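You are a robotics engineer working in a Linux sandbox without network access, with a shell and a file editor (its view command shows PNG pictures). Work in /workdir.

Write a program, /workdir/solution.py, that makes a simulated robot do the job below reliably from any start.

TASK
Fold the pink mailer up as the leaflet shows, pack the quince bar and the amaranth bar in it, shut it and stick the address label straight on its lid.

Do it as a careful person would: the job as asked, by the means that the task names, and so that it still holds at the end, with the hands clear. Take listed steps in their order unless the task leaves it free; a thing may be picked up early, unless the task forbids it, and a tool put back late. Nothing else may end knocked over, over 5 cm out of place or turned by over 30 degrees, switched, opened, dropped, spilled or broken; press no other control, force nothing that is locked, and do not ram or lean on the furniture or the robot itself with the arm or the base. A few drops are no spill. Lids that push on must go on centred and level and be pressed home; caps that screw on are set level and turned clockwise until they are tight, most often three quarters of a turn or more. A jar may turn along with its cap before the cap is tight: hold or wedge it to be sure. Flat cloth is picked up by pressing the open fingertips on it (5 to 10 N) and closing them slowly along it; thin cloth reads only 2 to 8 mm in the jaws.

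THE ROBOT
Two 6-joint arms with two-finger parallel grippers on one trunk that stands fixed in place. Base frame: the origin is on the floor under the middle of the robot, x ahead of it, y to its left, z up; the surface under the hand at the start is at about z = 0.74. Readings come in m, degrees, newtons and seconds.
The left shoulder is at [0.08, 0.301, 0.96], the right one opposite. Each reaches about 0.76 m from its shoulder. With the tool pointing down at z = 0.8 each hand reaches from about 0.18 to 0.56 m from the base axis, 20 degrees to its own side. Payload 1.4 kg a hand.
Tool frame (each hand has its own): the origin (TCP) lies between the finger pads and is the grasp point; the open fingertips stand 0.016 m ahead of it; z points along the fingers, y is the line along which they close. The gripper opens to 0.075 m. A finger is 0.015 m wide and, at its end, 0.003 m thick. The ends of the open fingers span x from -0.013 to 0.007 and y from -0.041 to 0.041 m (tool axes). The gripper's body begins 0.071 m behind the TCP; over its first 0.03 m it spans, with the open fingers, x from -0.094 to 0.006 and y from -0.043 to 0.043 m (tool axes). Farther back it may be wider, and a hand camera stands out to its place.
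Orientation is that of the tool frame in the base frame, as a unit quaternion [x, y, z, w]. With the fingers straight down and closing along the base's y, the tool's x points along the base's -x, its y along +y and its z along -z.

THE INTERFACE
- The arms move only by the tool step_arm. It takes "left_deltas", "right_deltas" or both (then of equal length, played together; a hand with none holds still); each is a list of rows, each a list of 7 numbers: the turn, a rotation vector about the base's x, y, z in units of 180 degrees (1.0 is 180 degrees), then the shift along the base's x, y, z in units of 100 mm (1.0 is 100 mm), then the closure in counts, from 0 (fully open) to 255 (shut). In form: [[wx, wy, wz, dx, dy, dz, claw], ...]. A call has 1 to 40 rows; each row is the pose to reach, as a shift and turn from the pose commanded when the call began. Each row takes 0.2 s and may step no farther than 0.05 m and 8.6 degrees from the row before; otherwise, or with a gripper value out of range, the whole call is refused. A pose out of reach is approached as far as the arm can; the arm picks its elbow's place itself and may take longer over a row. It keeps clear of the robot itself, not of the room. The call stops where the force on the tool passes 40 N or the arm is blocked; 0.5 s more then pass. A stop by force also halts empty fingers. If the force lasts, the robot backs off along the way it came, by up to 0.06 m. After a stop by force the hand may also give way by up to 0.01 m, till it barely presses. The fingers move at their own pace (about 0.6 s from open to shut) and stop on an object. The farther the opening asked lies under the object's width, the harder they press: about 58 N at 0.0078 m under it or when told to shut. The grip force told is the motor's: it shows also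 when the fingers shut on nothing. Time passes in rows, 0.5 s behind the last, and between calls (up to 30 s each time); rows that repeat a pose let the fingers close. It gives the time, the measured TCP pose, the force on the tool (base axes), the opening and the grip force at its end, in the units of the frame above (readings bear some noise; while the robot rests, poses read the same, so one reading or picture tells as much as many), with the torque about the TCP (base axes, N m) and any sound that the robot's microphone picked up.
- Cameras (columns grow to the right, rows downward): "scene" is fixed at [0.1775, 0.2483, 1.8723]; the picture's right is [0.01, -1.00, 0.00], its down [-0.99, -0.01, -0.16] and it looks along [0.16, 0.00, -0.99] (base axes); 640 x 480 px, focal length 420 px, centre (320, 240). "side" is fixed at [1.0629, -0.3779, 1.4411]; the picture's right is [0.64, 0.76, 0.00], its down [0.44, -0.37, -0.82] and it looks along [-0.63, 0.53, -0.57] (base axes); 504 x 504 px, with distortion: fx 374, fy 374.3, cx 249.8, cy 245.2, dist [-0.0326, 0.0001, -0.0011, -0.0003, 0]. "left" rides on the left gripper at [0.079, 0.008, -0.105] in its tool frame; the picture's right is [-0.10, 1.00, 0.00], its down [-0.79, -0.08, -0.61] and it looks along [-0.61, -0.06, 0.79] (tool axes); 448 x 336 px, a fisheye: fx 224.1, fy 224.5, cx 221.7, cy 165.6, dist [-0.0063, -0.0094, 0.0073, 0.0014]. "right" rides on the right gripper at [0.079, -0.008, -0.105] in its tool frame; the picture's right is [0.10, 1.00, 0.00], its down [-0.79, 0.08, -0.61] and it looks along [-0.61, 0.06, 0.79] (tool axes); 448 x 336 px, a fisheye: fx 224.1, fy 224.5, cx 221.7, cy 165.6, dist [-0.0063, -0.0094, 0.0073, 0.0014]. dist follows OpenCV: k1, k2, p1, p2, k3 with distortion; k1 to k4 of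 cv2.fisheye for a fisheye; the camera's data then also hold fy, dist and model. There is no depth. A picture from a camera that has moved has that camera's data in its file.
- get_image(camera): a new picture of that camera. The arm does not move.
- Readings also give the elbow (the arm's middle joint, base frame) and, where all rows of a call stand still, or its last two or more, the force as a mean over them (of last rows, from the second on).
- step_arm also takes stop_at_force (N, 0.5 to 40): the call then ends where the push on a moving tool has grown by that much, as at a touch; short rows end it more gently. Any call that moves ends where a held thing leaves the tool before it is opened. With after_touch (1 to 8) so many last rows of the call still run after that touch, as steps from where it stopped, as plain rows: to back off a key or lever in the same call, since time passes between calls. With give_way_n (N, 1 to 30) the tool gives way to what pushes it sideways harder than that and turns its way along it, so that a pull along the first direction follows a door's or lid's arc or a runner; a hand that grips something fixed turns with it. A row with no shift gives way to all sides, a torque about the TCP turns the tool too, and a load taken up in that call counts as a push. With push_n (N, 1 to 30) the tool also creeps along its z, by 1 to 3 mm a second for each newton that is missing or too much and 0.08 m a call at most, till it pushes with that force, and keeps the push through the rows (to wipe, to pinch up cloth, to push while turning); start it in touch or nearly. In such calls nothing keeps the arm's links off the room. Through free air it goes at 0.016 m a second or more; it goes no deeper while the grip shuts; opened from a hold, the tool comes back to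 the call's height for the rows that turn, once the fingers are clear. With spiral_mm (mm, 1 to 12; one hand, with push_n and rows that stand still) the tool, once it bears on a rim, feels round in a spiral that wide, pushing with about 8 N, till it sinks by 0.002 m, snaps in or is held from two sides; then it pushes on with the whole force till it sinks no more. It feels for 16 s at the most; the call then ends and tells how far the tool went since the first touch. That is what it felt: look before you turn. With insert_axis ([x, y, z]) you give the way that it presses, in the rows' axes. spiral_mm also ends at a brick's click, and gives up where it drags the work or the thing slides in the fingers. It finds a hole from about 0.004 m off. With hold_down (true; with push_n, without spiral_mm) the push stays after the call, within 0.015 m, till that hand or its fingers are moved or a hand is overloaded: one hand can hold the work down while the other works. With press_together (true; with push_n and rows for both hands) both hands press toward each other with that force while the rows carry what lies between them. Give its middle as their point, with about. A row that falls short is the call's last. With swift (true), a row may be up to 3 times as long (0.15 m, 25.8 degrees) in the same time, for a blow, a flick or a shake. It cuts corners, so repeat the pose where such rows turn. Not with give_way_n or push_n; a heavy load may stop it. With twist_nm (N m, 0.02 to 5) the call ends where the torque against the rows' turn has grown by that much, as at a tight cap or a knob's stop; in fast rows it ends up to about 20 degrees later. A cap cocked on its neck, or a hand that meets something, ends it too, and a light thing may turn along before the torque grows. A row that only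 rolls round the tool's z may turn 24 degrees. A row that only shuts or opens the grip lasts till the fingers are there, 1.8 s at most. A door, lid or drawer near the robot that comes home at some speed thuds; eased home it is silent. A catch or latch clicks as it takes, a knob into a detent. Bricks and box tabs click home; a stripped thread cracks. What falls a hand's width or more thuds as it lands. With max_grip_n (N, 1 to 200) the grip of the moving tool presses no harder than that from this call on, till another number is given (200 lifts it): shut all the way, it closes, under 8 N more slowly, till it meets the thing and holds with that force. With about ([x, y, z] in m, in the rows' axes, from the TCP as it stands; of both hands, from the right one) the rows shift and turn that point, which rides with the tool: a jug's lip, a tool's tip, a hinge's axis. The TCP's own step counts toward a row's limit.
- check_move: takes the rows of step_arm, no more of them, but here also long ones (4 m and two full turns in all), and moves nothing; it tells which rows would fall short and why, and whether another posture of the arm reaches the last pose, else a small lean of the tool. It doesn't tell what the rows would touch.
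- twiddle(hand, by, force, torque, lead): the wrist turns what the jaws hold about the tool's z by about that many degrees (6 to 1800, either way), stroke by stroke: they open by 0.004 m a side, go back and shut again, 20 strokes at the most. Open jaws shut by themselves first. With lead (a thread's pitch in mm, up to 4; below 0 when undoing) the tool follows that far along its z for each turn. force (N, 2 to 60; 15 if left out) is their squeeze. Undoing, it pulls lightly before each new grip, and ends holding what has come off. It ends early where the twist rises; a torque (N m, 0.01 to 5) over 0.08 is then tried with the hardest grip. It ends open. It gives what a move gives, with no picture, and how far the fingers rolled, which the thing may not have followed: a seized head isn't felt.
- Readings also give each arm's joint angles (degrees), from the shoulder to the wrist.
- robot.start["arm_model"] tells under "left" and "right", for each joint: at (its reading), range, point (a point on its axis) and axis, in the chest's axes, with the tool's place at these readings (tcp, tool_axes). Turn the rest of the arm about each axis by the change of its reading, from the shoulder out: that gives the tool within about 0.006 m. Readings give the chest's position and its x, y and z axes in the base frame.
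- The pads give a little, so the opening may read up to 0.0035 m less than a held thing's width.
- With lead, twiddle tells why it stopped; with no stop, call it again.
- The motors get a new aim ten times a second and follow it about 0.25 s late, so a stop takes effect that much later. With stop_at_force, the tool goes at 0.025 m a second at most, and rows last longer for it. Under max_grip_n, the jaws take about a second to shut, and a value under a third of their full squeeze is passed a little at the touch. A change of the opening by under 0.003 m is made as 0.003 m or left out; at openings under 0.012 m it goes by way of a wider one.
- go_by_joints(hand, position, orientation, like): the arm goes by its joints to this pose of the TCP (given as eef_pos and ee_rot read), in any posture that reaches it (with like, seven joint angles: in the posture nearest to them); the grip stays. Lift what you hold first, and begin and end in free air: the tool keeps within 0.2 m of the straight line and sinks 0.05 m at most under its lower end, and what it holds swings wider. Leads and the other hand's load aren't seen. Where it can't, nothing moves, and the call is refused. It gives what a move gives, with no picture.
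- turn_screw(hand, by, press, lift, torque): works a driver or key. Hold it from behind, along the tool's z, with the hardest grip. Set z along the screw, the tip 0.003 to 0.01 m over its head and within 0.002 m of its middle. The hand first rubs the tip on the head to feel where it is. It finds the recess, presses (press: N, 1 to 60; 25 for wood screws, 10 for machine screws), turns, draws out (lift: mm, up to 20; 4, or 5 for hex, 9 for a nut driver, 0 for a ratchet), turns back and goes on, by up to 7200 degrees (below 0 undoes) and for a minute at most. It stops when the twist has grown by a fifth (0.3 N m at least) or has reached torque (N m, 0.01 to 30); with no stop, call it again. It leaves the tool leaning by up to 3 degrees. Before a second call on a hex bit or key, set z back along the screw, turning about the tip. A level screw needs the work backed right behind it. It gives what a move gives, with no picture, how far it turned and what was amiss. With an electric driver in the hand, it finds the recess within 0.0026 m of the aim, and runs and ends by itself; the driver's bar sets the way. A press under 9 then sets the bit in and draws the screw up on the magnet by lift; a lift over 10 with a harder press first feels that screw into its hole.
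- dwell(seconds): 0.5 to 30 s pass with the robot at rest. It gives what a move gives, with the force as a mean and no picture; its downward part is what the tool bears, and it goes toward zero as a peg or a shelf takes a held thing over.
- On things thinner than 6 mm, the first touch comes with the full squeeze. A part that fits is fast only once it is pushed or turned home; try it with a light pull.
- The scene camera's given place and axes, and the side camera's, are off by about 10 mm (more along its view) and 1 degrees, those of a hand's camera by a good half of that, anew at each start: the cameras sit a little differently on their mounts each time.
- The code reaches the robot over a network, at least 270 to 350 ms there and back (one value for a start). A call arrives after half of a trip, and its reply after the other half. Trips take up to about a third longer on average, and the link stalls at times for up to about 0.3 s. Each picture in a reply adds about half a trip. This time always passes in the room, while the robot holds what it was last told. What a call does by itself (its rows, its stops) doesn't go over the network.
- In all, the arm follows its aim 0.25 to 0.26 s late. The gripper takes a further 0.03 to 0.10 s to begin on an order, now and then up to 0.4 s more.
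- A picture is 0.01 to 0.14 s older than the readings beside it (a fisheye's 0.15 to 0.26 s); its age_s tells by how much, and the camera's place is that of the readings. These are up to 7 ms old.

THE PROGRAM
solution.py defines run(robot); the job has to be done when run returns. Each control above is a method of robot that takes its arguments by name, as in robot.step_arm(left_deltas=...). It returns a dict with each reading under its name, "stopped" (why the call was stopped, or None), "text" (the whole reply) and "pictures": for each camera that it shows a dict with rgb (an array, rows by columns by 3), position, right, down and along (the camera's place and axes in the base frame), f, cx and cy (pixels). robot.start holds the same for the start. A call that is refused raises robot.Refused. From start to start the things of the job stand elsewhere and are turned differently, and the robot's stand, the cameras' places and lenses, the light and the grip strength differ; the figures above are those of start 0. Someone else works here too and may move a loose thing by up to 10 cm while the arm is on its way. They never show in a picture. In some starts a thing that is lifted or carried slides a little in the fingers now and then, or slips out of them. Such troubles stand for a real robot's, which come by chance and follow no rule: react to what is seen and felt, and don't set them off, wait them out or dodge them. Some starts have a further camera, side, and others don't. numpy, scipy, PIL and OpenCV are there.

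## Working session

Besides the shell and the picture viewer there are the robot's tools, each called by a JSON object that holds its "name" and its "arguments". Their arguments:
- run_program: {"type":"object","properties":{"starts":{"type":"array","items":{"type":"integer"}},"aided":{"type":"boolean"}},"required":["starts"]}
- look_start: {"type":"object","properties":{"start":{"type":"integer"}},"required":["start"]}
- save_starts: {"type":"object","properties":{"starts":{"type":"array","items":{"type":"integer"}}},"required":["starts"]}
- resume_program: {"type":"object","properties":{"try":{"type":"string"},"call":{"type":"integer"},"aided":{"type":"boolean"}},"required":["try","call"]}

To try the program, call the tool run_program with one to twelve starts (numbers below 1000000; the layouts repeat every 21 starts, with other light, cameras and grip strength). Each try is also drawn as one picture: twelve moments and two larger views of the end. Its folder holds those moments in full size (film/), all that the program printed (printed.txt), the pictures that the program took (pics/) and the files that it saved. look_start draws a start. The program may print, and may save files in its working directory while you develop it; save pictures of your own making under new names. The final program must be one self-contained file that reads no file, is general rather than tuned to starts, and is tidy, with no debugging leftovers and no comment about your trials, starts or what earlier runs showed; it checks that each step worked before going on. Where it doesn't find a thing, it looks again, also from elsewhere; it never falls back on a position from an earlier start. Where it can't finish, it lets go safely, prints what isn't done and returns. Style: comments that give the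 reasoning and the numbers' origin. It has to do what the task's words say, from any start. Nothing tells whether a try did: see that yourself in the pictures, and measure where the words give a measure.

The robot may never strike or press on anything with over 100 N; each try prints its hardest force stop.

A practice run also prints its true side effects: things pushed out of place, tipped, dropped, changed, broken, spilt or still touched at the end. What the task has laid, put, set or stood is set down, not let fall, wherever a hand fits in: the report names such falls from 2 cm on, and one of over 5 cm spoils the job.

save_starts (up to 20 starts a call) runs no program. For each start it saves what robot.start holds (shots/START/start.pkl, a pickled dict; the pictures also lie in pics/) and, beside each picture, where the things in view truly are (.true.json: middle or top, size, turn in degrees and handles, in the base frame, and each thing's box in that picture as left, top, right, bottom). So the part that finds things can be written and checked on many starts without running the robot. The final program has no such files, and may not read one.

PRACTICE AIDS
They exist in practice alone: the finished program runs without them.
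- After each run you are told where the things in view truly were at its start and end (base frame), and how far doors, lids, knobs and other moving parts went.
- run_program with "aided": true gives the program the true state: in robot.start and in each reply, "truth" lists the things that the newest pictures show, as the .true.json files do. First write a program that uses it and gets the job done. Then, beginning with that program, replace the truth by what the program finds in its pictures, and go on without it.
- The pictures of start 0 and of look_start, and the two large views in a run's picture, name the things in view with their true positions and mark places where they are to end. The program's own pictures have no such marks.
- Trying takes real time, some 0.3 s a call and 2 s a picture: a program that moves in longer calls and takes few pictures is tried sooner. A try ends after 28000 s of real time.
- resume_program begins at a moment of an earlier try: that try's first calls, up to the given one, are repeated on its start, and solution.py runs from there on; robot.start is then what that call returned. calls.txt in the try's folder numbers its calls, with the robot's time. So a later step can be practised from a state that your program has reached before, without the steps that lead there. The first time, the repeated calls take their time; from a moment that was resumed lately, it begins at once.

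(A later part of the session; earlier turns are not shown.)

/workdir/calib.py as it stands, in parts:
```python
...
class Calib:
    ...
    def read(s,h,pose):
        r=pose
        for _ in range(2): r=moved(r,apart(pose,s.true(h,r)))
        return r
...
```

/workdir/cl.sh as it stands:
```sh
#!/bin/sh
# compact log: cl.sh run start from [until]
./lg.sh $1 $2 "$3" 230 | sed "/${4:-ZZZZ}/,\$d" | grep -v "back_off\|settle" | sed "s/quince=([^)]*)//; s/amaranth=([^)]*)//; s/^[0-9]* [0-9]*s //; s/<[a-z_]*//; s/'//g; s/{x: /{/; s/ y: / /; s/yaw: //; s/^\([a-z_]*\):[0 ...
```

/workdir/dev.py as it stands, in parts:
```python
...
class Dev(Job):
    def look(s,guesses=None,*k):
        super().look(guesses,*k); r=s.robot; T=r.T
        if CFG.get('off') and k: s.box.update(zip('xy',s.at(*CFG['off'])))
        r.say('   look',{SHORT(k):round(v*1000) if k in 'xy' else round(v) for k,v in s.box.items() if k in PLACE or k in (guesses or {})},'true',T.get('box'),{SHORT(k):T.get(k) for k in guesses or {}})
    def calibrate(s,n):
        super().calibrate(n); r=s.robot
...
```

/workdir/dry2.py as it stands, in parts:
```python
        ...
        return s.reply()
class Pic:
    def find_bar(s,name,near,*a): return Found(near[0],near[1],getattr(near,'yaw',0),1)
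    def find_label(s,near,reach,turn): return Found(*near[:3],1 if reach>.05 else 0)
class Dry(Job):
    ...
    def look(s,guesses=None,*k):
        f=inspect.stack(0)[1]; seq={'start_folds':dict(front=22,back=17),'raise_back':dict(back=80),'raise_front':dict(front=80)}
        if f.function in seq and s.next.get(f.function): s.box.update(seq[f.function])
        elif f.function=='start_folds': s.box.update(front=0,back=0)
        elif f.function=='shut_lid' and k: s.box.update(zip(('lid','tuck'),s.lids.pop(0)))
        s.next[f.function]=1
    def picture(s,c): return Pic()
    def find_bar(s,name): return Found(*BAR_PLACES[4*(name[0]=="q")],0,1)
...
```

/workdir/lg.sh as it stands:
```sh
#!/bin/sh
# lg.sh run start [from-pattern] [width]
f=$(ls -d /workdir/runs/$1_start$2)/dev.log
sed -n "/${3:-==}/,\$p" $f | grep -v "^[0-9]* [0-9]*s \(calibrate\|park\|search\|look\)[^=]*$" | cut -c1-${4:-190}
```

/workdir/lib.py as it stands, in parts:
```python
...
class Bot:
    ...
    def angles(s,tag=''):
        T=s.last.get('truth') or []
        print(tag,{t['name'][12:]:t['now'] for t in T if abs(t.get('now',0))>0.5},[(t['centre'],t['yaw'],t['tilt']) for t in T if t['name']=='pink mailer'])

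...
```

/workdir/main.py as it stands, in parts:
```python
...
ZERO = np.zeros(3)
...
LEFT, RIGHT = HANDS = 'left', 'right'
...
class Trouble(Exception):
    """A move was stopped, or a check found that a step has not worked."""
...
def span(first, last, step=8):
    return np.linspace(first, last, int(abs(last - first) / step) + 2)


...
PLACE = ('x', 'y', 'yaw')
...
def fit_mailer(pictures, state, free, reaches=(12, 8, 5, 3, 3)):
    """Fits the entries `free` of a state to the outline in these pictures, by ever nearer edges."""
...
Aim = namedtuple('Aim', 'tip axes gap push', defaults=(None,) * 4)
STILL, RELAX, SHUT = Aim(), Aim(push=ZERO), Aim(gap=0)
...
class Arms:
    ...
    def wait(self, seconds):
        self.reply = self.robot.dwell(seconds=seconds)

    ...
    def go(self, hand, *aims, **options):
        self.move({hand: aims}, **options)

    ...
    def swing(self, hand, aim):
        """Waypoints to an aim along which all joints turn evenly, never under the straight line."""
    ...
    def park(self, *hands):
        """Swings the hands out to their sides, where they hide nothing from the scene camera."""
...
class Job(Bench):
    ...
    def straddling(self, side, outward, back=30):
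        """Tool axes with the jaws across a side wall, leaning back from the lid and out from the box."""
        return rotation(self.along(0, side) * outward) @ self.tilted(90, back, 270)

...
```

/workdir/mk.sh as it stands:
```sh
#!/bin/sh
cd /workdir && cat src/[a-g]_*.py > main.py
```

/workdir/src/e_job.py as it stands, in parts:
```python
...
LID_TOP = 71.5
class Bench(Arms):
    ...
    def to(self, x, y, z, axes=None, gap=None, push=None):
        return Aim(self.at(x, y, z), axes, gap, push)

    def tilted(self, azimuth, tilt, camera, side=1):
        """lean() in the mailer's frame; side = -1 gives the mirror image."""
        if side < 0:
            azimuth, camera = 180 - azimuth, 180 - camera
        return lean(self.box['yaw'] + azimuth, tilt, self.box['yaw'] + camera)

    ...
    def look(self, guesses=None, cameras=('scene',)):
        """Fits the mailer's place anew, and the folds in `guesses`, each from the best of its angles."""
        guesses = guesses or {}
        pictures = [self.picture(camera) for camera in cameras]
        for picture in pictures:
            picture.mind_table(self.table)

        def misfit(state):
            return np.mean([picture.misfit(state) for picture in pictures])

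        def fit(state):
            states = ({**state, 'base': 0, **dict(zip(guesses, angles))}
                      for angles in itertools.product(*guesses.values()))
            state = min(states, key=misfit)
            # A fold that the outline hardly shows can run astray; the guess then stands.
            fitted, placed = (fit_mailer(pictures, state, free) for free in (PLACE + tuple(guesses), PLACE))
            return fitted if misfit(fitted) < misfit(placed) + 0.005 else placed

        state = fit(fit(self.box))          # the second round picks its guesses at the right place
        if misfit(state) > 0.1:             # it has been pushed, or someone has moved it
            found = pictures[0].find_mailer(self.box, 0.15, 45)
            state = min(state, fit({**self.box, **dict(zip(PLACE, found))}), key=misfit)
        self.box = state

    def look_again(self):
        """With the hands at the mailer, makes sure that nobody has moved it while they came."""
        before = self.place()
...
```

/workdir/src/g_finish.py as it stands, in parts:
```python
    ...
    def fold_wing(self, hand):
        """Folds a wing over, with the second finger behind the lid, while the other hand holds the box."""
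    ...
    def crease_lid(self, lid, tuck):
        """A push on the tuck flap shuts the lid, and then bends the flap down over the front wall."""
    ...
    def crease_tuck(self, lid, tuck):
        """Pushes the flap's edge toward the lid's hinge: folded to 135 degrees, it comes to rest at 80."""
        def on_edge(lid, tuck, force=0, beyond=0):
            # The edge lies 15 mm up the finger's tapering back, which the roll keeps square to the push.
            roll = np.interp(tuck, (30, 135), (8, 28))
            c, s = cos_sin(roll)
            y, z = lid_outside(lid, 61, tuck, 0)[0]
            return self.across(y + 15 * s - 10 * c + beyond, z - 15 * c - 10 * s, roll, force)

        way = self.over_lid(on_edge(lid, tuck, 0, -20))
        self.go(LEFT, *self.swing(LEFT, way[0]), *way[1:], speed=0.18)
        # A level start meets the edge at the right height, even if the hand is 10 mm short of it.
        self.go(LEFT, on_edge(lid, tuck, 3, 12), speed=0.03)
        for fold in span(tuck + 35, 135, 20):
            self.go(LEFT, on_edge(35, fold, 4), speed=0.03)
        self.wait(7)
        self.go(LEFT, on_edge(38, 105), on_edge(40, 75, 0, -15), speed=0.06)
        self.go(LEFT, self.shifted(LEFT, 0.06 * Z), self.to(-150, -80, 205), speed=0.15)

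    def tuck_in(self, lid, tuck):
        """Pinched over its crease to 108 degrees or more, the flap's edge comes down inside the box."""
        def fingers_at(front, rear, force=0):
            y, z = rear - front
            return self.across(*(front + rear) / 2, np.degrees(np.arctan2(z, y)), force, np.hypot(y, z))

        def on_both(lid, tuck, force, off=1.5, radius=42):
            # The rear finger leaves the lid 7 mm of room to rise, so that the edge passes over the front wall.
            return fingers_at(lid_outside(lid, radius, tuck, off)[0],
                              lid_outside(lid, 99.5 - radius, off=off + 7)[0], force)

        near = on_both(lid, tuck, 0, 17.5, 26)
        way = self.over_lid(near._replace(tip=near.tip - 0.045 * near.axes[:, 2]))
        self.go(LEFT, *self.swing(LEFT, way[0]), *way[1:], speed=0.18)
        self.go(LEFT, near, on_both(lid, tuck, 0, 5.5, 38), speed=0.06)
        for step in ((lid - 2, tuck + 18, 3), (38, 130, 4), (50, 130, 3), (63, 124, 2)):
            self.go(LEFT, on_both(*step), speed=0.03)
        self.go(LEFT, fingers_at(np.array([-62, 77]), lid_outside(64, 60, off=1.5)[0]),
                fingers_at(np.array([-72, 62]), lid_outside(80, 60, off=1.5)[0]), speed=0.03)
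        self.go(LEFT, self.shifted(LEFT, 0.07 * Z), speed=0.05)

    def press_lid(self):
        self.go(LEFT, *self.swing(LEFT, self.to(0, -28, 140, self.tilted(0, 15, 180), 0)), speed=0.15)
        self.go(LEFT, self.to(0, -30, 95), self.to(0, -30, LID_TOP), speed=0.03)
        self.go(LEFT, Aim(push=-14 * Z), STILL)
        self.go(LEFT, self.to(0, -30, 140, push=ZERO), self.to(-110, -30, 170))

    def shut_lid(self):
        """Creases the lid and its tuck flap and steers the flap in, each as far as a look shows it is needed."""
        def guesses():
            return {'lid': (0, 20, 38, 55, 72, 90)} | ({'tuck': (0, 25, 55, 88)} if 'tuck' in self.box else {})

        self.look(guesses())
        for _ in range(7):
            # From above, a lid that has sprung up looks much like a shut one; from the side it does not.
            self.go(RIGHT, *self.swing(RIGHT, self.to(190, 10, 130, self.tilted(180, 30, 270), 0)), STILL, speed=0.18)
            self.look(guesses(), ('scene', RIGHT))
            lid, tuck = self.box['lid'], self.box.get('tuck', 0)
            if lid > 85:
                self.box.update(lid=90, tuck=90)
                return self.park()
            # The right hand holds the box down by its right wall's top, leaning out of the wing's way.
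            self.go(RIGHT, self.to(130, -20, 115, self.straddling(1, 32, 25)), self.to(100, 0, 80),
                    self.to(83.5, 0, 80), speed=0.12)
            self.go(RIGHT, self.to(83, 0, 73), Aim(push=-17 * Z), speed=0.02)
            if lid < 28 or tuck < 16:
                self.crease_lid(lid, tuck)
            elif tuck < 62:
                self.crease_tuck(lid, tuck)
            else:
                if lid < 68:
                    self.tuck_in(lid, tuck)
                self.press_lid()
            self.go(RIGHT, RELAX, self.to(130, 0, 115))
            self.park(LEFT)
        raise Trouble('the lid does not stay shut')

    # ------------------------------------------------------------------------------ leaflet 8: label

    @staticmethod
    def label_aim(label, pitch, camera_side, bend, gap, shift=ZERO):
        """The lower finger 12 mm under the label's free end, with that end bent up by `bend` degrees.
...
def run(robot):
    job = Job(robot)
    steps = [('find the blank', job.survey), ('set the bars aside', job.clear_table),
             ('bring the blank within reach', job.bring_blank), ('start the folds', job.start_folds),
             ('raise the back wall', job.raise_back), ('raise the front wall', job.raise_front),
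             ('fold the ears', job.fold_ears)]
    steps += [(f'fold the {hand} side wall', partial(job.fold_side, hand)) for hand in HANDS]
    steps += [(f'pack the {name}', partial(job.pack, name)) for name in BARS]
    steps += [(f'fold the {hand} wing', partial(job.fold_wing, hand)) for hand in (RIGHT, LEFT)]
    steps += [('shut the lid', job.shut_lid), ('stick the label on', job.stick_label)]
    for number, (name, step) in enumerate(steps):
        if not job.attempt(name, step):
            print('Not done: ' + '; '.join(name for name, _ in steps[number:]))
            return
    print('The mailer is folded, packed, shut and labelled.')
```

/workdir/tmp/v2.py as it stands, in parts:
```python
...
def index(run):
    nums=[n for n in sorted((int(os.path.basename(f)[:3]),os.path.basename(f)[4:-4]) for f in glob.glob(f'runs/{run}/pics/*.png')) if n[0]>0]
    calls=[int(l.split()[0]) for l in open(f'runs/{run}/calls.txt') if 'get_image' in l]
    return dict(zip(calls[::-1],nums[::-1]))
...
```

```bash
cd /workdir && python - <<'E'
s=open('src/g_finish.py').read()
a=s.index("    def press_lid(self"); b=s.index("    # ------------------------------------------------------------------------------ leaflet 8")
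new='''    def press_lid(self):
        """Only the flap's friction keeps the lid shut, so its crease is given time to set."""
        self.go(LEFT, *self.swing(LEFT, self.to(0, -28, 140, self.tilted(0, 15, 180), 0)), speed=0.15)
        self.go(LEFT, self.to(0, -30, 95), self.to(0, -30, LID_TOP), speed=0.03)
        self.go(LEFT, Aim(push=-14 * Z), STILL)
        self.wait(12)
        self.go(LEFT, self.to(0, -30, 82, push=ZERO), speed=0.02)
        self.go(LEFT, self.to(0, -30, 140), self.to(-110, -30, 170))

    def shut_lid(self):
        """Creases the lid and its tuck flap and steers the flap in, each as far as a look shows it is needed."""
        def guesses():
            return {'lid': (0, 20, 38, 55, 76)} | ({'tuck': (0, 25, 55, 88)} if 'tuck' in self.box else {})

        self.look(guesses())
        for _ in range(8):
            # From above, a lid that has sprung up looks much like a shut one; from the side it does not.
            self.go(RIGHT, *self.swing(RIGHT, self.to(190, 10, 130, self.tilted(180, 30, 270), 0)), STILL, speed=0.18)
            _, side_view = self.look(guesses(), ('scene', RIGHT))
            lid, tuck = self.box['lid'], self.box.get('tuck', 0)
            # A shut lid hides behind the far wall and reads 87 degrees; one that is ajar reads 81 at the most.
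            if lid > 68 and fit_mailer([side_view], {**self.box, 'lid': 76, 'tuck': 92}, (*PLACE, 'lid'))['lid'] > 84:
                self.box.update(lid=90, tuck=90)
                return self.park()
            # The right hand holds the box down by its right wall's top, leaning out of the wing's way.
            self.go(RIGHT, self.to(130, -20, 115, self.straddling(1, 32, 25)), self.to(100, 0, 80),
                    self.to(83.5, 0, 80), speed=0.12)
            self.go(RIGHT, self.to(83, 0, 73), Aim(push=-17 * Z), speed=0.02)
            if lid > 68:
                self.press_lid()
            elif lid < 28 or tuck < 16:
                self.crease_lid(lid, tuck)
            elif tuck < 62:
                self.crease_tuck(lid, tuck)
            else:
                self.tuck_in(lid, tuck)
                self.press_lid()
            self.go(RIGHT, RELAX, self.to(130, 0, 115))
            self.park(LEFT)
        raise Trouble('the lid does not stay shut')

'''
s=s[:a]+new+s[b:]
s=s.replace("for fold in span(tuck + 35, 135, 20):","for fold in span(tuck + 35, 132, 20):").replace("folded to 135 degrees, it comes to rest at 80.","folded to 130 degrees, it comes to rest at 77.")
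s=s.replace("(38, 130, 4), (50, 130, 3), (63, 124, 2)","(38, 127, 4), (50, 127, 3), (63, 122, 2)")
s=s.replace("('stick the label on', job.stick_label)]","('stick the label on', job.stick_label),\n              ('check that the lid has stayed shut', job.shut_lid)]")
open('src/g_finish.py','w').write(s)
s=open('src/e_job.py').read()
s=s.replace('''each from the best of its angles."""
        guesses =''','''each from the best of its angles.

        Gives the pictures.
        """
        guesses =''')
s=s.replace("""        self.box = state

    def look_again""","""        self.box = state
        return pictures

    def look_again""")
open('src/e_job.py','w').write(s)
s=open('dev.py').read()
s=s.replace("super().look(guesses,*k); r=s.robot","P=super().look(guesses,*k); r=s.robot").replace("for k in guesses or {}})\n","for k in guesses or {}}); return P\n")
open('dev.py','w').write(s)
s=open('dry2.py').read()
s=s.replace("        s.next[f.function]=1\n","        s.next[f.function]=1; return 0,0\n").replace("class Pic:","M.fit_mailer=lambda *a: {'lid':87 if not j.lids else 81}\nclass Pic:")
open('dry2.py','w').write(s)
E
./mk.sh; python dry2.py 2>&1 | tail -2; echo '{"tries":3}' > cfg.json
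```

```text
  press_lid:1615 {'l tuck': (-1, 0)} 5
time 1008.499999999999
```

{"name": "run_program", "arguments": {"starts": [0,12,3,5], "aided": true}}

```text
start 0: the program ran to its end; ended at 1495 s after 507 calls; force stops 1, the hardest at 42 N; side effects: none; picture: runs/096_start0/film.png
truly, at the start (base frame, m): pink mailer middle [0.494, 0.119, 0.741], turned 63.0 degrees; quince bar middle [0.501, 0.56, 0.75], turned 117.0 degrees; pink mailer inside top [0.49, 0.121, 0.743], turned 63.0 degrees; amaranth bar middle [0.365, 0.464, 0.749], turned -1.0 degrees; address label middle [0.411, -0.248, 0.815], turned -89.0 degrees; pink mailer left back ear middle [0.37, 0.062, 0.741], turned to 0.0 degrees (shut 90.0, open 0.0); pink mailer right lid wing middle [0.39, 0.287, 0.741], turned to 0.0 degrees (shut 90.0, open 0.0); pink mailer left lid wing middle [0.297, 0.105, 0.741], turned to 0.0 degrees (shut 90.0, open 0.0); pink mailer left inner wall middle [0.404, -0.055, 0.741], turned to -0.0 degrees (shut 90.0, open 0.0); pink mailer left wall top middle [0.421, -0.023, 0.741], turned to -0.0 degrees (shut 90.0, open 0.0); pink mailer tuck flap middle [0.271, 0.233, 0.741], turned to -0.0 degrees (shut 90.0, open 0.0); pink mailer lid middle [0.343, 0.197, 0.741], turned to -0.0 degrees (shut 90.0, open 0.0); pink mailer left outer wall middle [0.438, 0.01, 0.741], turned to -0.0 degrees (shut 90.0, open 0.0); pink mailer right back ear middle [0.468, 0.254, 0.741], turned to 0.0 degrees (shut 90.0, open 0.0); pink mailer back wall middle [0.417, 0.158, 0.741], turned to -0.0 degrees (shut 90.0, open 0.0); pink mailer left front ear middle [0.519, -0.015, 0.741], turned to -0.0 degrees (shut 90.0, open 0.0)
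truly, at the end (base frame, m): pink mailer middle [0.385, 0.238, 0.741], turned -76.0 degrees; quince bar middle [0.388, 0.231, 0.753], turned -75.0 degrees; amaranth bar middle [0.389, 0.23, 0.772], turned -76.0 degrees; address label middle [0.411, -0.248, 0.815], turned -89.0 degrees; pink mailer left lid wing middle [0.361, 0.333, 0.822], turned to -31.3 degrees (shut 90.0, open 0.0); pink mailer left wall top middle [0.364, 0.321, 0.809], turned to 94.7 degrees (shut 90.0, open 0.0); pink mailer left outer wall middle [0.363, 0.324, 0.776], turned to 89.6 degrees (shut 90.0, open 0.0); pink mailer left inner wall middle [0.365, 0.317, 0.776], turned to 84.7 degrees (shut 90.0, open 0.0); pink mailer lid middle [0.385, 0.238, 0.809], turned to 89.1 degrees (shut 90.0, open 0.0); pink mailer tuck flap middle [0.337, 0.226, 0.779], turned to 90.6 degrees (shut 90.0, open 0.0); pink mailer front wall middle [0.335, 0.225, 0.775], turned to 89.2 degrees (shut 90.0, open 0.0); pink mailer back wall middle [0.434, 0.251, 0.776], turned to 91.1 degrees (shut 90.0, open 0.0); label feeder middle [0.454, -0.247, 0.777], turned -89.0 degrees
truly, parts that move: pink mailer left back ear turns from 90 (shut) to 0 (open) degrees: 0 at the start, -27.9 to 161.4 on the way, 89.5 at the end; pink mailer right lid wing turns from 90 (shut) to 0 (open) degrees: 0 at the start, -69.4 to 14.9 on the way, -36.6 at the end; pink mailer left lid wing turns from 90 (shut) to 0 (open) degrees: 0 at the start, -56.4 to 17.3 on the way, -31.3 at the end; pink mailer left inner wall turns from 90 (shut) to 0 (open) degrees: -0 at the start, -0 to 110.5 on the way, 84.7 at the end; pink mailer left wall top turns from 90 (shut) to 0 (open) degrees: -0 at the start, -0 to 95.8 on the way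, 94.7 at the end; pink mailer tuck flap turns from 90 (shut) to 0 (open) degrees: -0 at the start, -0 to 122.4 on the way, 90.6 at the end; pink mailer lid turns from 90 (shut) to 0 (open) degrees: -0 at the start, -4.8 to 91.5 on the way, 89.1 at the end; pink mailer left outer wall turns from 90 (shut) to 0 (open) degrees: -0 at the start, -0.1 to 90.5 on the way, 89.6 at the end
Trouble while trying to shut the lid: the lid does not stay shut
Trouble while trying to shut the lid: a pose was out of reach
Trouble while trying to shut the lid: stopped in row 11 (left hand): the force on the tool passed its limit at 42 N (the readings are from after the stop); the commanded pose is now the measured one
Not done: shut the lid; stick the label on; check that the lid has stayed shut

start 12: the program ran to its end; ended at 1256 s after 442 calls; force stops 1, the hardest at 41 N; side effects: none; picture: runs/096_start12/film.png
truly, at the start (base frame, m): pink mailer middle [0.46, 0.147, 0.741], turned 165.0 degrees; quince bar middle [0.262, 0.407, 0.75], turned -26.0 degrees; pink mailer inside top [0.459, 0.143, 0.743], turned 165.0 degrees; amaranth bar middle [0.571, 0.442, 0.749], turned 79.0 degrees; address label middle [0.323, -0.26, 0.815], turned -90.0 degrees; pink mailer right lid wing middle [0.318, 0.01, 0.741], turned to 0.0 degrees (shut 90.0, open 0.0); pink mailer right back ear middle [0.334, 0.093, 0.741], turned to 0.0 degrees (shut 90.0, open 0.0); pink mailer right front ear middle [0.378, 0.256, 0.741], turned to -0.0 degrees (shut 90.0, open 0.0); pink mailer lid middle [0.416, -0.017, 0.741], turned to -0.0 degrees (shut 90.0, open 0.0); pink mailer tuck flap middle [0.396, -0.094, 0.741], turned to -0.0 degrees (shut 90.0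, open 0.0); pink mailer back wall middle [0.438, 0.064, 0.741], turned to -0.0 degrees (shut 90.0, open 0.0); pink mailer right wall top middle [0.306, 0.188, 0.741], turned to -0.0 degrees (shut 90.0, open 0.0); pink mailer right outer wall middle [0.342, 0.178, 0.741], turned to -0.0 degrees (shut 90.0, open 0.0); pink mailer right inner wall middle [0.27, 0.197, 0.741], turned to -0.0 degrees (shut 90.0, open 0.0); pink mailer front wall middle [0.482, 0.229, 0.741], turned to 0.0 degrees (shut 90.0, open 0.0); pink mailer left lid wing middle [0.515, -0.042, 0.741], turned to 0.0 degrees (shut 90.0, open 0.0)
truly, at the end (base frame, m): pink mailer middle [0.393, 0.071, 0.741], turned -80.0 degrees; quince bar middle [0.391, 0.067, 0.753], turned -81.0 degrees; pink mailer inside top [0.397, 0.071, 0.743], turned -80.0 degrees; amaranth bar middle [0.391, 0.069, 0.772], turned -81.0 degrees; address label middle [0.395, 0.054, 0.809], turned -79.0 degrees; label feeder middle [0.366, -0.26, 0.777], turned -90.0 degrees
truly, parts that move: pink mailer right lid wing turns from 90 (shut) to 0 (open) degrees: 0 at the start, 0 to 152.6 on the way, 89.2 at the end; pink mailer right back ear turns from 90 (shut) to 0 (open) degrees: 0 at the start, -28.2 to 157.2 on the way, 89.5 at the end; pink mailer right front ear turns from 90 (shut) to 0 (open) degrees: -0 at the start, -21.7 to 150.6 on the way, 89.5 at the end; pink mailer lid turns from 90 (shut) to 0 (open) degrees: -0 at the start, -4.5 to 91.5 on the way, 91.5 at the end; pink mailer tuck flap turns from 90 (shut) to 0 (open) degrees: -0 at the start, -0 to 127.4 on the way, 88.1 at the end; pink mailer back wall turns from 90 (shut) to 0 (open) degrees: -0 at the start, -0.1 to 147.3 on the way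, 91.1 at the end; pink mailer right wall top turns from 90 (shut) to 0 (open) degrees: -0 at the start, -0 to 99.5 on the way, 94.1 at the end; pink mailer right outer wall turns from 90 (shut) to 0 (open) degrees: -0 at the start, -0.1 to 90.4 on the way, 89.6 at the end
Trouble while trying to fold the left side wall: stopped in row 6 (left hand): the force on the tool passed its limit at 41 N (the readings are from after the stop); the commanded pose is now the measured one
The mailer is folded, packed, shut and labelled.

start 3: the program ran to its end; ended at 1269 s after 434 calls; force stops 0; side effects: none; picture: runs/096_start3/film.png
truly, at the start (base frame, m): pink mailer middle [0.48, -0.025, 0.741], turned -112.0 degrees; quince bar middle [0.337, 0.348, 0.75], turned 28.0 degrees; pink mailer inside top [0.483, -0.026, 0.743], turned -112.0 degrees; amaranth bar middle [0.329, 0.177, 0.749], turned 139.0 degrees; address label middle [0.399, -0.388, 0.815], turned -86.0 degrees; pink mailer right front ear middle [0.361, -0.093, 0.741], turned to -0.0 degrees (shut 90.0, open 0.0); pink mailer left front ear middle [0.442, 0.107, 0.741], turned to -0.0 degrees (shut 90.0, open 0.0); pink mailer front wall middle [0.401, 0.007, 0.741], turned to 0.0 degrees (shut 90.0, open 0.0); pink mailer right outer wall middle [0.434, -0.138, 0.741], turned to -0.0 degrees (shut 90.0, open 0.0); pink mailer right wall top middle [0.42, -0.173, 0.741], turned to -0.0 degrees (shut 90.0, open 0.0); pink mailer right inner wall middle [0.406, -0.207, 0.741], turned to -0.0 degrees (shut 90.0, open 0.0); pink mailer left outer wall middle [0.525, 0.089, 0.741], turned to -0.0 degrees (shut 90.0, open 0.0); pink mailer left wall top middle [0.539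, 0.124, 0.741], turned to -0.0 degrees (shut 90.0, open 0.0); pink mailer left inner wall middle [0.553, 0.157, 0.741], turned to -0.0 degrees (shut 90.0, open 0.0); pink mailer right back ear middle [0.517, -0.156, 0.741], turned to 0.0 degrees (shut 90.0, open 0.0); pink mailer left back ear middle [0.598, 0.044, 0.741], turned to 0.0 degrees (shut 90.0, open 0.0)
truly, at the end (base frame, m): pink mailer middle [0.392, 0.065, 0.741], turned -82.0 degrees; quince bar middle [0.394, 0.062, 0.753], turned -82.0 degrees; pink mailer inside top [0.395, 0.065, 0.743], turned -82.0 degrees; amaranth bar middle [0.392, 0.063, 0.772], turned 100.0 degrees; address label middle [0.402, 0.046, 0.809], turned -80.0 degrees; label feeder middle [0.441, -0.385, 0.777], turned -86.0 degrees
truly, parts that move: pink mailer right front ear turns from 90 (shut) to 0 (open) degrees: -0 at the start, -14.8 to 148 on the way, 89.4 at the end; pink mailer left front ear turns from 90 (shut) to 0 (open) degrees: -0 at the start, -14.8 to 165.1 on the way, 89.5 at the end; pink mailer front wall turns from 90 (shut) to 0 (open) degrees: 0 at the start, -1.8 to 142.2 on the way, 89.3 at the end; pink mailer right outer wall turns from 90 (shut) to 0 (open) degrees: -0 at the start, -0 to 90.4 on the way, 89.6 at the end; pink mailer right wall top turns from 90 (shut) to 0 (open) degrees: -0 at the start, -0 to 99.2 on the way, 92.7 at the end; pink mailer right inner wall turns from 90 (shut) to 0 (open) degrees: -0 at the start, -0.1 to 113.2 on the way, 86.7 at the end; pink mailer left outer wall turns from 90 (shut) to 0 (open) degrees: -0 at the start, -0.4 to 90.6 on the way, 89.6 at the end; pink mailer left wall top turns from 90 (shut) to 0 (open) degrees: -0 at the start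, -14.2 to 95.6 on the way, 91.6 at the end
The mailer is folded, packed, shut and labelled.

start 5: the program ran to its end; ended at 1171 s after 414 calls; force stops 1, the hardest at 40 N; side effects: dulces label is still touched; picture: runs/096_start5/film.png
truly, at the start (base frame, m): pink mailer middle [0.476, 0.067, 0.741], turned 89.0 degrees; quince bar middle [0.472, 0.348, 0.75], turned 98.0 degrees; pink mailer inside top [0.472, 0.067, 0.743], turned 89.0 degrees; amaranth bar middle [0.599, 0.293, 0.749], turned 46.0 degrees; address label middle [0.401, -0.391, 0.815], turned -105.0 degrees; pink mailer left lid wing middle [0.305, -0.032, 0.741], turned to 0.0 degrees (shut 90.0, open 0.0); pink mailer left back ear middle [0.39, -0.039, 0.741], turned to 0.0 degrees (shut 90.0, open 0.0); pink mailer left inner wall middle [0.472, -0.13, 0.741], turned to -0.0 degrees (shut 90.0, open 0.0); pink mailer left wall top middle [0.473, -0.093, 0.741], turned to -0.0 degrees (shut 90.0, open 0.0); pink mailer left outer wall middle [0.474, -0.056, 0.741], turned to -0.0 degrees (shut 90.0, open 0.0); pink mailer lid middle [0.307, 0.07, 0.741], turned to -0.0 degrees (shut 90.0, open 0.0); pink mailer back wall middle [0.39, 0.068, 0.741], turned to -0.0 degrees (shut 90.0, open 0.0); pink mailer tuck flap middle [0.227, 0.072, 0.741], turned to -0.0 degrees (shut 90.0, open 0.0); pink mailer left front ear middle [0.558, -0.043, 0.741], turned to -0.0 degrees (shut 90.0, open 0.0); pink mailer right lid wing middle [0.309, 0.172, 0.741], turned to 0.0 degrees (shut 90.0, open 0.0); label feeder middle [0.442, -0.402, 0.777], turned -105.0 degrees
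truly, at the end (base frame, m): pink mailer middle [0.4, 0.073, 0.741], turned -81.0 degrees; quince bar middle [0.399, 0.068, 0.753], turned 99.0 degrees; pink mailer inside top [0.404, 0.074, 0.743], turned -81.0 degrees; amaranth bar middle [0.399, 0.07, 0.772], turned -81.0 degrees; address label middle [0.232, -0.538, 0.922], turned 120.0 degrees; label feeder middle [0.442, -0.402, 0.777], turned -105.0 degrees
truly, parts that move: pink mailer left lid wing turns from 90 (shut) to 0 (open) degrees: 0 at the start, 0 to 153.8 on the way, 91.1 at the end; pink mailer left back ear turns from 90 (shut) to 0 (open) degrees: 0 at the start, -34 to 158.9 on the way, 89.5 at the end; pink mailer left inner wall turns from 90 (shut) to 0 (open) degrees: -0 at the start, -1.3 to 112.1 on the way, 87.1 at the end; pink mailer left wall top turns from 90 (shut) to 0 (open) degrees: -0 at the start, -2.2 to 98.6 on the way, 91.5 at the end; pink mailer left outer wall turns from 90 (shut) to 0 (open) degrees: -0 at the start, -5.9 to 90.5 on the way, 89.6 at the end; pink mailer lid turns from 90 (shut) to 0 (open) degrees: -0 at the start, -7.4 to 91.5 on the way, 91.4 at the end; pink mailer back wall turns from 90 (shut) to 0 (open) degrees: -0 at the start, -0 to 148.6 on the way, 91.1 at the end; pink mailer tuck flap turns from 90 (shut) to 0 (open) degrees: -0 at the start, -0 to 127.9 on the way, 88.2 at the end
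Trouble while trying to stick the label on: stopped in row 11 (right hand): the force on the tool passed its limit at 40 N (the readings are from after the stop); the commanded pose is now the measured one
Trouble while trying to stick the label on: the label is not to be found
Trouble while trying to stick the label on: the label is not to be found
Not done: stick the label on; check that the lid has stayed shut
```

```bash
cd /workdir && ./cl.sh 096 0 "== fold the right wing" "== shut" | cut -c1-1100; echo; ./cl.sh 096 5 "== stick" "BACK" | cut -c1-1200; echo; ./cl.sh 096 12 "== fold the left side" "== pack" | cut -c1-1500
```

```text
== fold the right wing (call 260)|
 look {411, 84, -37, lid: 0} true (421, 78, -37) {lid: -2}|
carry R[180,-183,133]w44f7 | R[26,-54,83]w44f7|pinch R[20,-53,48]w3f4 box=(422,80,-37,tilt1) |carry R[-23,-72,48]w3f5 box=(410,64,-80,tilt1) | R[49,-92,107]w36f6 box=(410,65,-80)| look {400, 68, -80} true (410, 65, -80) {}|
fold_wing L[-83,-46,87]w40f1 R[185,21,134]w0f7 |pinch L[-85,-27,52]w9f6 box=(411,63,-80)|fold_wing R[118,72,119]w0f6 | R[104,48,119]w37f6 box=(409,63,-81) RW=15| R[70,52,120]w42f3 box=(407,65,-82) RW=10 lid=16| R[36,51,120]w26f5|| R[184,20,135]w40f6 box=(404,62,-83) RW=3 lid=4| L[-200,-50,139]w40f3 box=(408,61,-82)|== fold the left wing (call 278)|
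 look {398, 65, -81, lid: 7} true (408, 61, -82) {lid: 4}|
fold_wing L[-185,19,135]w0f5 R[85,-46,89]w40f1 |pinch R[84,-26,51]w9f11 box=(406,61,-81)|fold_wing L[-119,71,121]w0f3 | L[-104,47,118]w36f6 LW=16| L[-71,53,120]w41f6 box=(404,60,-79) lid=13| L[-37,52,120]w26f5|| L[-185,19,135]w40f3 box=(400,62,-77) LW=5 lid=4| R[201,-51,139]w40f4|

== stick the label on (call 371)|
 found the label [396.0, -387.0, -14.0, 94.0]| look {392, 71, -82} true (400, 73, -81) {}|
peel_label R[408,-78,140]w53f1 | right| R[450,-92,81]w53f2| R[457,-71,80]w53f5| R[456,-78,88]w0f1 STOP stopped in row 11 (right hand): the force on the tool passed its limit at 40 N (the readings are from after the stop); the commanded pose is now the measured one label=(| TROUBLE stopped in row 11 (right hand): the force on the tool passed its limit at 40 N (the readings are from after the stop); the commanded pose is now the measured one [] 740|

== fold the left side wall (call 203)|
 look {389, 107, -89, LO: 0, LT: 0, LI: -1} true (385, 108, -89) {LO: 0, LT: 0, LI: 0}|
fold_side R[39,-55,86]w44f4 |pinch R[41,-54,47]w3f18 box=(383,108,-88) front=90|lift_side_flap L[-211,-30,12]w60f2 | L[-211,-30,5]w60f7| L[-204,-30,4]w60f7 R[39,-54,47]w3f13| L[-168,-32,64]w60f3 LT=38 LI=16|| L[-208,-30,60]w60f2 R[40,-55,46]w3f15 LT=17 LI=3| L[-211,-31,10]w60f2| L[-62,-31,106]w60f5 LO=58 LT=59 LI=14|| L[-197,-30,129]w60f3 LT=31 LI=5|roll_side L[-185,-13,47]w0f3 LO=29| L[-101,-14,65]w50f2 LO=89 LT=36| L[-74,-17,58]w68f6 LT=67 LI=13| L[-75,-19,41]w46f4 LT=97 LI=35| L[-82,-18,31]w32f1 LFE=93 LI=64|seat_side L[-74,-6,17]w35f4 LFE=89 LI=61| L[-84,-6,17]w8f4 LT=66 LI=114| L[-82,-7,27]w22f3 LT=73 LI=96| L[-84,-7,28]w9f3 LT=70 LI=110| L[-85,-6,26]w9f17 STOP stopped in row 6 (left hand): the force on the tool passed its limit at 41 N (the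 readings are from after the stop); the commanded pose is now the measured one box=(385,108,| TROUBLE stopped in row 6 (left hand): the force on the tool passed its limit at 41 N (the readings are from after the stop); the commanded pose is now the measured one [] 740| BACK OFF| look {391, 108, -89, LO: 90, LT: 7, LI: -4} true (385, 109, -88) {LO: 90, LT: 77, LI: 102}|
fold_side R[38,-55,87]w44f3 |pinch R[40,-53,47]w3f16 |lift_side_flap L[-211,-29,10]w60f3 | L[-211,-30,5]w60f10| L[-201,-30,5]w60f7 R[38,-54,48]w3f14| L[-158,-32,64]w60f2|| L[-210,-30,60]w60f1 R[40,-53,47]w3f14| L[-211,-28,10]w60f3| L[-58,-28,107]w60f4|| L[-195,-30,130]w60f4|roll_side L[-186,-14,48]w0f3 | L[-99,-16,66]w50f3| L[-73,-20,56]w68f3| L[-79,-23,38]w46f2| L[-88,-22,29]w32f3|seat_side L[-77,-8,15]w35f3 | L[-83,-8,16]w8f4| L[-83,-9,27]w22f2| L[-84,-9,28]w9f1| L[-85,-9,18]w9f16 HEARD click LT=83 LI=98| L[-84,-8,21]w22f1| L[-85,-41,88]w28f4| L[-84,-7,82]w0f4| L[-85,-10,91]w0f2 LT=94 LI=85|fold_side L[-189,-35,140]w0f4 | R[181,-51,140]w35f0|== fold the right side wall (call 262)|
 look {390, 108, -88, RO: -2, RT: 7, RI: -3} true (385, 109, -88) {RO: 0, RT: 0, RI: 0}|
fold_side L[-37,-54,86]w44f2 back=89|pinch L[-39,-54,48]w3f18 box=(383,108,-88)|lift_side_flap R[210,-29,12]w60f4 | R[211,-32,4]w60f7| L[-37,-54,49]w3f15 R[195,-31,5]w61f8| R[170,-32,64]w61f5 RT=32 RO=4 RI=16|| L[-38,-54,49]w3f17 R[208,-30,60]w60f3 RT=13 RO=0 RI=3| R[210,-30,10]w60f4| R[61,-29,107]w60f7 RT=64 RI=15|| R[195,-31,129]w60f3 RT=35 RI=6|roll_side R[187,-13,48]w0f3 RO=27| R[100,-15,68]w50f3 RT=51 RO=79 RI=9| R[74,-17,56]w68f1 RT=69 RO=90 RI=13| R[77,-18,40]w46f6 RT=100 RI=36| R[82,-17,31]w32f4 RI=62|seat_side R[73,-8,17]w35f5 RI=58| R[83,-9,17]w8f1 HEARD click RT=81 RI=99| R[83,-8,26]w22f2| R[83,-9,27]w9f2| R[86,-10,21]w9f27 RT=84|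 R[84,-8,20]w22f4 RI=95| R[86,-41,89]w28f4| R[84,-4,86]w0f3| R[86,-9,91]w0f1 RT=94 RI=85|fold_side R[190,-34,140]w0f2 | L[-180,-51,141]w35f1|
```

```bash
cd /workdir && ls runs/096_start0/film | tr '\n' ' '; grep -n "calibrated\|look {" runs/096_start0/dev.log | cut -c1-110 | sed -n '1,30p'; ./lg.sh 096 0 "== fold the right wing" | sed -n 1,22p | cut -c1-170
```

```text
00_0s.png 01_64s.png 02_183s.png 03_319s.png 04_430s.png 05_612s.png 06_796s.png 07_886s.png 08_1034s.png 09_1197s.png 10_1357s.png 11_1495s.png 31:   calibrated [480.2, 122.9, 62.5] true (494, 119, 63) views 11
45:   look {'x': 480, 'y': 123, 'yaw': 63} true (494, 119, 63) {}
48:   look {'x': 480, 'y': 123, 'yaw': 62} true (494, 119, 63) {}
54:   look {'x': 383, 'y': 89, 'yaw': 13} true (396, 85, 13) {}
57:   look {'x': 383, 'y': 89, 'yaw': 13} true (396, 85, 13) {}
63:   look {'x': 381, 'y': 83, 'yaw': 4} true (394, 79, 4) {}
103:   calibrated [382.4, 83.7, 3.9] true (394, 79, 4) views 28
106:   look {'x': 382, 'y': 84, 'yaw': 4, 'base': 1, 'front': -1, 'back': 0} true (394, 79, 4) {'base': None, 
121:   look {'x': 380, 'y': 96, 'yaw': 5, 'base': 16, 'front': 16, 'back': 15} true (391, 93, 5, 'tilt15') {'b
124:   look {'x': 380, 'y': 96, 'yaw': 5, 'base': 16, 'front': 16, 'back': 15} true (391, 93, 5, 'tilt15') {'b
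136:   look {'x': 380, 'y': 95, 'yaw': 6, 'base': -1, 'front': 19, 'back': 83} true (391, 92, 6) {'base': None
139:   look {'x': 380, 'y': 96, 'yaw': 6, 'front': 17, 'back': 84} true (391, 92, 6) {'front': 17, 'back': 86}
150:   look {'x': 380, 'y': 100, 'yaw': 7, 'front': 84, 'back': 75} true (391, 95, 7) {'front': 84, 'back': 74
153:   look {'x': 380, 'y': 100, 'yaw': 7, 'front': 84, 'back': 75} true (391, 95, 7) {'front': 84, 'back': 74
160:   look {'x': 386, 'y': 105, 'yaw': -57} true (397, 101, -57) {}
167:   look {'x': 390, 'y': 107, 'yaw': -90} true (401, 103, -89) {}
201:   look {'x': 389, 'y': 107, 'yaw': -89, 'LO': -1, 'LT': 14, 'LI': -14} true (400, 103, -89) {'LO': 0, 'LT
233:   look {'x': 390, 'y': 107, 'yaw': -88, 'RO': -4, 'RT': 6, 'RI': 0} true (400, 103, -88) {'RO': 0, 'RT': 
265:   look {'x': 390, 'y': 106, 'yaw': -88, 'lid': 0} true (400, 102, -88) {'lid': -1}
273:   look {'x': 410, 'y': 82, 'yaw': -37} true (421, 77, -37) {}
288:   look {'x': 412, 'y': 84, 'yaw': -37, 'lid': 0} true (421, 78, -37) {'lid': -2}
303:   look {'x': 411, 'y': 84, 'yaw': -37, 'lid': 0} true (421, 78, -37) {'lid': -2}
311:   look {'x': 400, 'y': 68, 'yaw': -80} true (410, 65, -80) {}
324:   look {'x': 398, 'y': 65, 'yaw': -81, 'lid': 7} true (408, 61, -82) {'lid': 4}
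337:   look {'x': 392, 'y': 66, 'yaw': -78, 'lid': 8} true (400, 62, -78) {'lid': 4}
341:   look {'x': 391, 'y': 64, 'yaw': -78, 'lid': 8} true (400, 62, -78) {'lid': 4}
354:   look {'x': 383, 'y': 65, 'yaw': -77, 'lid': 53, 'tuck': 33} true (397, 64, -76) {'lid': 49, 'tuck': 34}
372:   look {'x': 387, 'y': 70, 'yaw': -75, 'lid': 43, 'tuck': 70} true (401, 68, -74) {'lid': 41, 'tuck': 69}
394:   look {'x': 386, 'y': 78, 'yaw': -75, 'lid': 38, 'tuck': 0} true (400, 77, -75) {'lid': 83, 'tuck': 96}
407:   look {'x': 384, 'y': 101, 'yaw': -75, 'lid': 50, 'tuck': 113} true (397, 101, -75) {'lid': 83, 'tuck': 
== fold the right wing (call 260)
   look {'x': 411, 'y': 84, 'yaw': -37, 'lid': 0} true (421, 78, -37) {'lid': -2}
262 736s carry:1226<fold_wing R[180,-183,133]w44f7 
263 739s carry:1226<fold_wing R[26,-54,83]w44f7 
264 742s pinch:1198<carry R[20,-53,48]w3f4 box=(422,80,-37,'tilt1') quince=(424,80,754,-36,'tilt1') amaranth=(425,79,773,-36,'tilt1')
265 747s carry:1228<fold_wing R[-23,-72,48]w3f5 box=(410,64,-80,'tilt1') quince=(412,63,754,-80,'tilt1') amaranth=(412,62,773,-80,'tilt1')
266 750s carry:1230<fold_wing R[49,-92,107]w36f6 box=(410,65,-80) quince=(412,63,753,-80) amaranth=(412,62,772,-80)
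   look {'x': 400, 'y': 68, 'yaw': -80} true (410, 65, -80) {}
269 763s fold_wing:1532 L[-83,-46,87]w40f1 R[185,21,134]w0f7 
270 766s pinch:1198<fold_wing L[-85,-27,52]w9f6 box=(411,63,-80)
271 768s fold_wing:1535 R[118,72,119]w0f6 
272 770s fold_wing:1537 R[104,48,119]w37f6 box=(409,63,-81) quince=(410,62,753,-81) amaranth=(410,61,772,-81) RW=15
273 772s fold_wing:1537 R[70,52,120]w42f3 box=(407,65,-82) quince=(408,63,753,-82) amaranth=(408,63,772,-82) RW=10 lid=16
274 774s fold_wing:1537 R[36,51,120]w26f5 
275 782s fold_wing:1538 
276 786s fold_wing:1539 R[184,20,135]w40f6 box=(404,62,-83) quince=(406,61,753,-83) amaranth=(406,60,772,-83) RW=3 lid=4
277 790s fold_wing:1541 L[-200,-50,139]w40f3 box=(408,61,-82) quince=(409,60,753,-81) amaranth=(409,59,772,-82)
== fold the left wing (call 278)
   look {'x': 398, 'y': 65, 'yaw': -81, 'lid': 7} true (408, 61, -82) {'lid': 4}
280 803s fold_wing:1532 L[-185,19,135]w0f5 R[85,-46,89]w40f1 
281 807s pinch:1198<fold_wing R[84,-26,51]w9f11 box=(406,61,-81)
282 809s fold_wing:1535 L[-119,71,121]w0f3 
```

```bash
cd /workdir && ./cl.sh 096 12 "== fold the right wing" "== fold the left wing" | tail -1 | cut -c1-700; ./cl.sh 096 3 "== fold the right wing" "== fold the left wing" | tail -1 | cut -c1-700; ./cl.sh 096 5 "== fold the right wing" "== fold the left wing" | tail -1 | cut -c1-700; ls runs/096_start0/pics | grep side | head -2
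cat >> exp.py <<'E'

def wingpics(j):
    go=j.go; n=[0]
    def spy(hand,*aims,**k):
        go(hand,*aims,**k)
        if hand==RIGHT and k.get('speed') in (0.15,0.04):
            for c in ('side','right'):
                try: cv2.imwrite(f'w{n[0]}_{c}.png',j.robot.get_image(camera=c)['pictures'][c]['rgb'][:,:,::-1])
                except Exception: pass
            n[0]+=1
    j.go=spy; j.fold_wing(RIGHT)
E
echo '{"try":"096_start0","call":260,"exp":"wingpics"}' > cfg.json
```

```text
fold_wing L[-86,-46,88]w40f1 R[186,20,133]w0f7 |pinch L[-85,-26,52]w9f8 box=(394,71,-81)|fold_wing R[120,71,120]w0f3 | R[104,44,118]w36f7 RW=33| R[66,33,118]w43f3 RW=109| R[34,41,120]w27f2 RW=152|| R[186,19,136]w40f4 RW=90| L[-200,-50,140]w40f5|
fold_wing L[-84,-46,87]w40f1 R[186,19,135]w0f6 |pinch L[-84,-26,51]w9f6 |fold_wing R[120,72,120]w0f9 | R[105,44,118]w36f6 RW=31| R[68,34,118]w43f2 RW=109| R[35,40,119]w26f4 RW=153|| R[185,19,134]w40f2 RW=91| L[-199,-50,140]w40f3 box=(390,64,-82)|
fold_wing L[-85,-47,87]w40f1 R[185,19,135]w0f7 |pinch L[-85,-27,51]w9f10 |fold_wing R[118,71,119]w0f9 | R[104,44,117]w36f5 box=(398,70,-82) RW=35| R[67,32,118]w42f9 RW=111| R[35,41,119]w26f5 RW=154|| R[185,20,134]w40f7 RW=91| L[-201,-49,141]w40f5|
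000_side.json
000_side.png
```

{"name": "resume_program", "arguments": {"try": "096_start0", "call": 260, "aided": true}}

```text
start 0: the program ran to its end; ended at 800 s after 26 calls; force stops 0; side effects: none; picture: runs/097_start0/film.png
truly, at the start (base frame, m): pink mailer middle [0.494, 0.119, 0.741], turned 63.0 degrees; quince bar middle [0.501, 0.56, 0.75], turned 117.0 degrees; pink mailer inside top [0.49, 0.121, 0.743], turned 63.0 degrees; amaranth bar middle [0.365, 0.464, 0.749], turned -1.0 degrees; address label middle [0.411, -0.248, 0.815], turned -89.0 degrees; pink mailer left back ear middle [0.37, 0.062, 0.741], turned to 0.0 degrees (shut 90.0, open 0.0); pink mailer right lid wing middle [0.39, 0.287, 0.741], turned to 0.0 degrees (shut 90.0, open 0.0); pink mailer left lid wing middle [0.297, 0.105, 0.741], turned to 0.0 degrees (shut 90.0, open 0.0); pink mailer left inner wall middle [0.404, -0.055, 0.741], turned to -0.0 degrees (shut 90.0, open 0.0); pink mailer left wall top middle [0.421, -0.023, 0.741], turned to -0.0 degrees (shut 90.0, open 0.0); pink mailer tuck flap middle [0.271, 0.233, 0.741], turned to -0.0 degrees (shut 90.0, open 0.0); pink mailer lid middle [0.343, 0.197, 0.741], turned to -0.0 degrees (shut 90.0, open 0.0); pink mailer left outer wall middle [0.438, 0.01, 0.741], turned to -0.0 degrees (shut 90.0, open 0.0); pink mailer right back ear middle [0.468, 0.254, 0.741], turned to 0.0 degrees (shut 90.0, open 0.0); pink mailer back wall middle [0.417, 0.158, 0.741], turned to -0.0 degrees (shut 90.0, open 0.0); pink mailer left front ear middle [0.519, -0.015, 0.741], turned to -0.0 degrees (shut 90.0, open 0.0)
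truly, at the end (base frame, m): pink mailer middle [0.406, 0.063, 0.741], turned -83.0 degrees; quince bar middle [0.407, 0.062, 0.753], turned -82.0 degrees; pink mailer inside top [0.41, 0.064, 0.743], turned -83.0 degrees; amaranth bar middle [0.407, 0.061, 0.772], turned -82.0 degrees; address label middle [0.411, -0.248, 0.815], turned -89.0 degrees; label feeder middle [0.454, -0.247, 0.777], turned -89.0 degrees; pink mailer left lid wing middle [0.438, 0.17, 0.859], turned to 0.3 degrees (shut 90.0, open 0.0)
truly, parts that move: pink mailer left back ear turns from 90 (shut) to 0 (open) degrees: 0 at the start, -27.9 to 161.4 on the way, 89.7 at the end; pink mailer right lid wing turns from 90 (shut) to 0 (open) degrees: 0 at the start, 0 to 14.8 on the way, 2.9 at the end; pink mailer left lid wing turns from 90 (shut) to 0 (open) degrees: 0 at the start, 0 to 0.3 on the way, 0.3 at the end; pink mailer left inner wall turns from 90 (shut) to 0 (open) degrees: -0 at the start, -0 to 110.5 on the way, 86.4 at the end; pink mailer left wall top turns from 90 (shut) to 0 (open) degrees: -0 at the start, -0 to 95.8 on the way, 93 at the end; pink mailer tuck flap turns from 90 (shut) to 0 (open) degrees: -0 at the start, -0 to 0.5 on the way, 0.4 at the end; pink mailer lid turns from 90 (shut) to 0 (open) degrees: -0 at the start, -4.8 to 15.9 on the way, 4 at the end; pink mailer left outer wall turns from 90 (shut) to 0 (open) degrees: -0 at the start, -0.1 to 90.5 on the way, 89.6 at the end
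```

```bash
cd /workdir && ls runs/097_start0/*.png | tr '\n' ' '; python - <<'E'
import cv2,numpy as np
R='runs/097_start0/'
top=[cv2.resize(cv2.imread(R+f'w{k}_side.png')[150:330,170:350],(360,360),interpolation=cv2.INTER_CUBIC) for k in range(3)]
bot=[cv2.resize(cv2.imread(R+f'w{k}_right.png')[40:280,100:340],(360,360),interpolation=cv2.INTER_CUBIC) for k in range(3)]
cv2.imwrite('tmp/a.png',np.vstack([np.hstack(top),np.hstack(bot)]))
E
```

```text
runs/097_start0/film.png runs/097_start0/w0_right.png runs/097_start0/w0_side.png runs/097_start0/w1_right.png runs/097_start0/w1_side.png runs/097_start0/w2_right.png runs/097_start0/w2_side.png runs/097_start0/w3_right.png runs/097_start0/w3_side.png 
```

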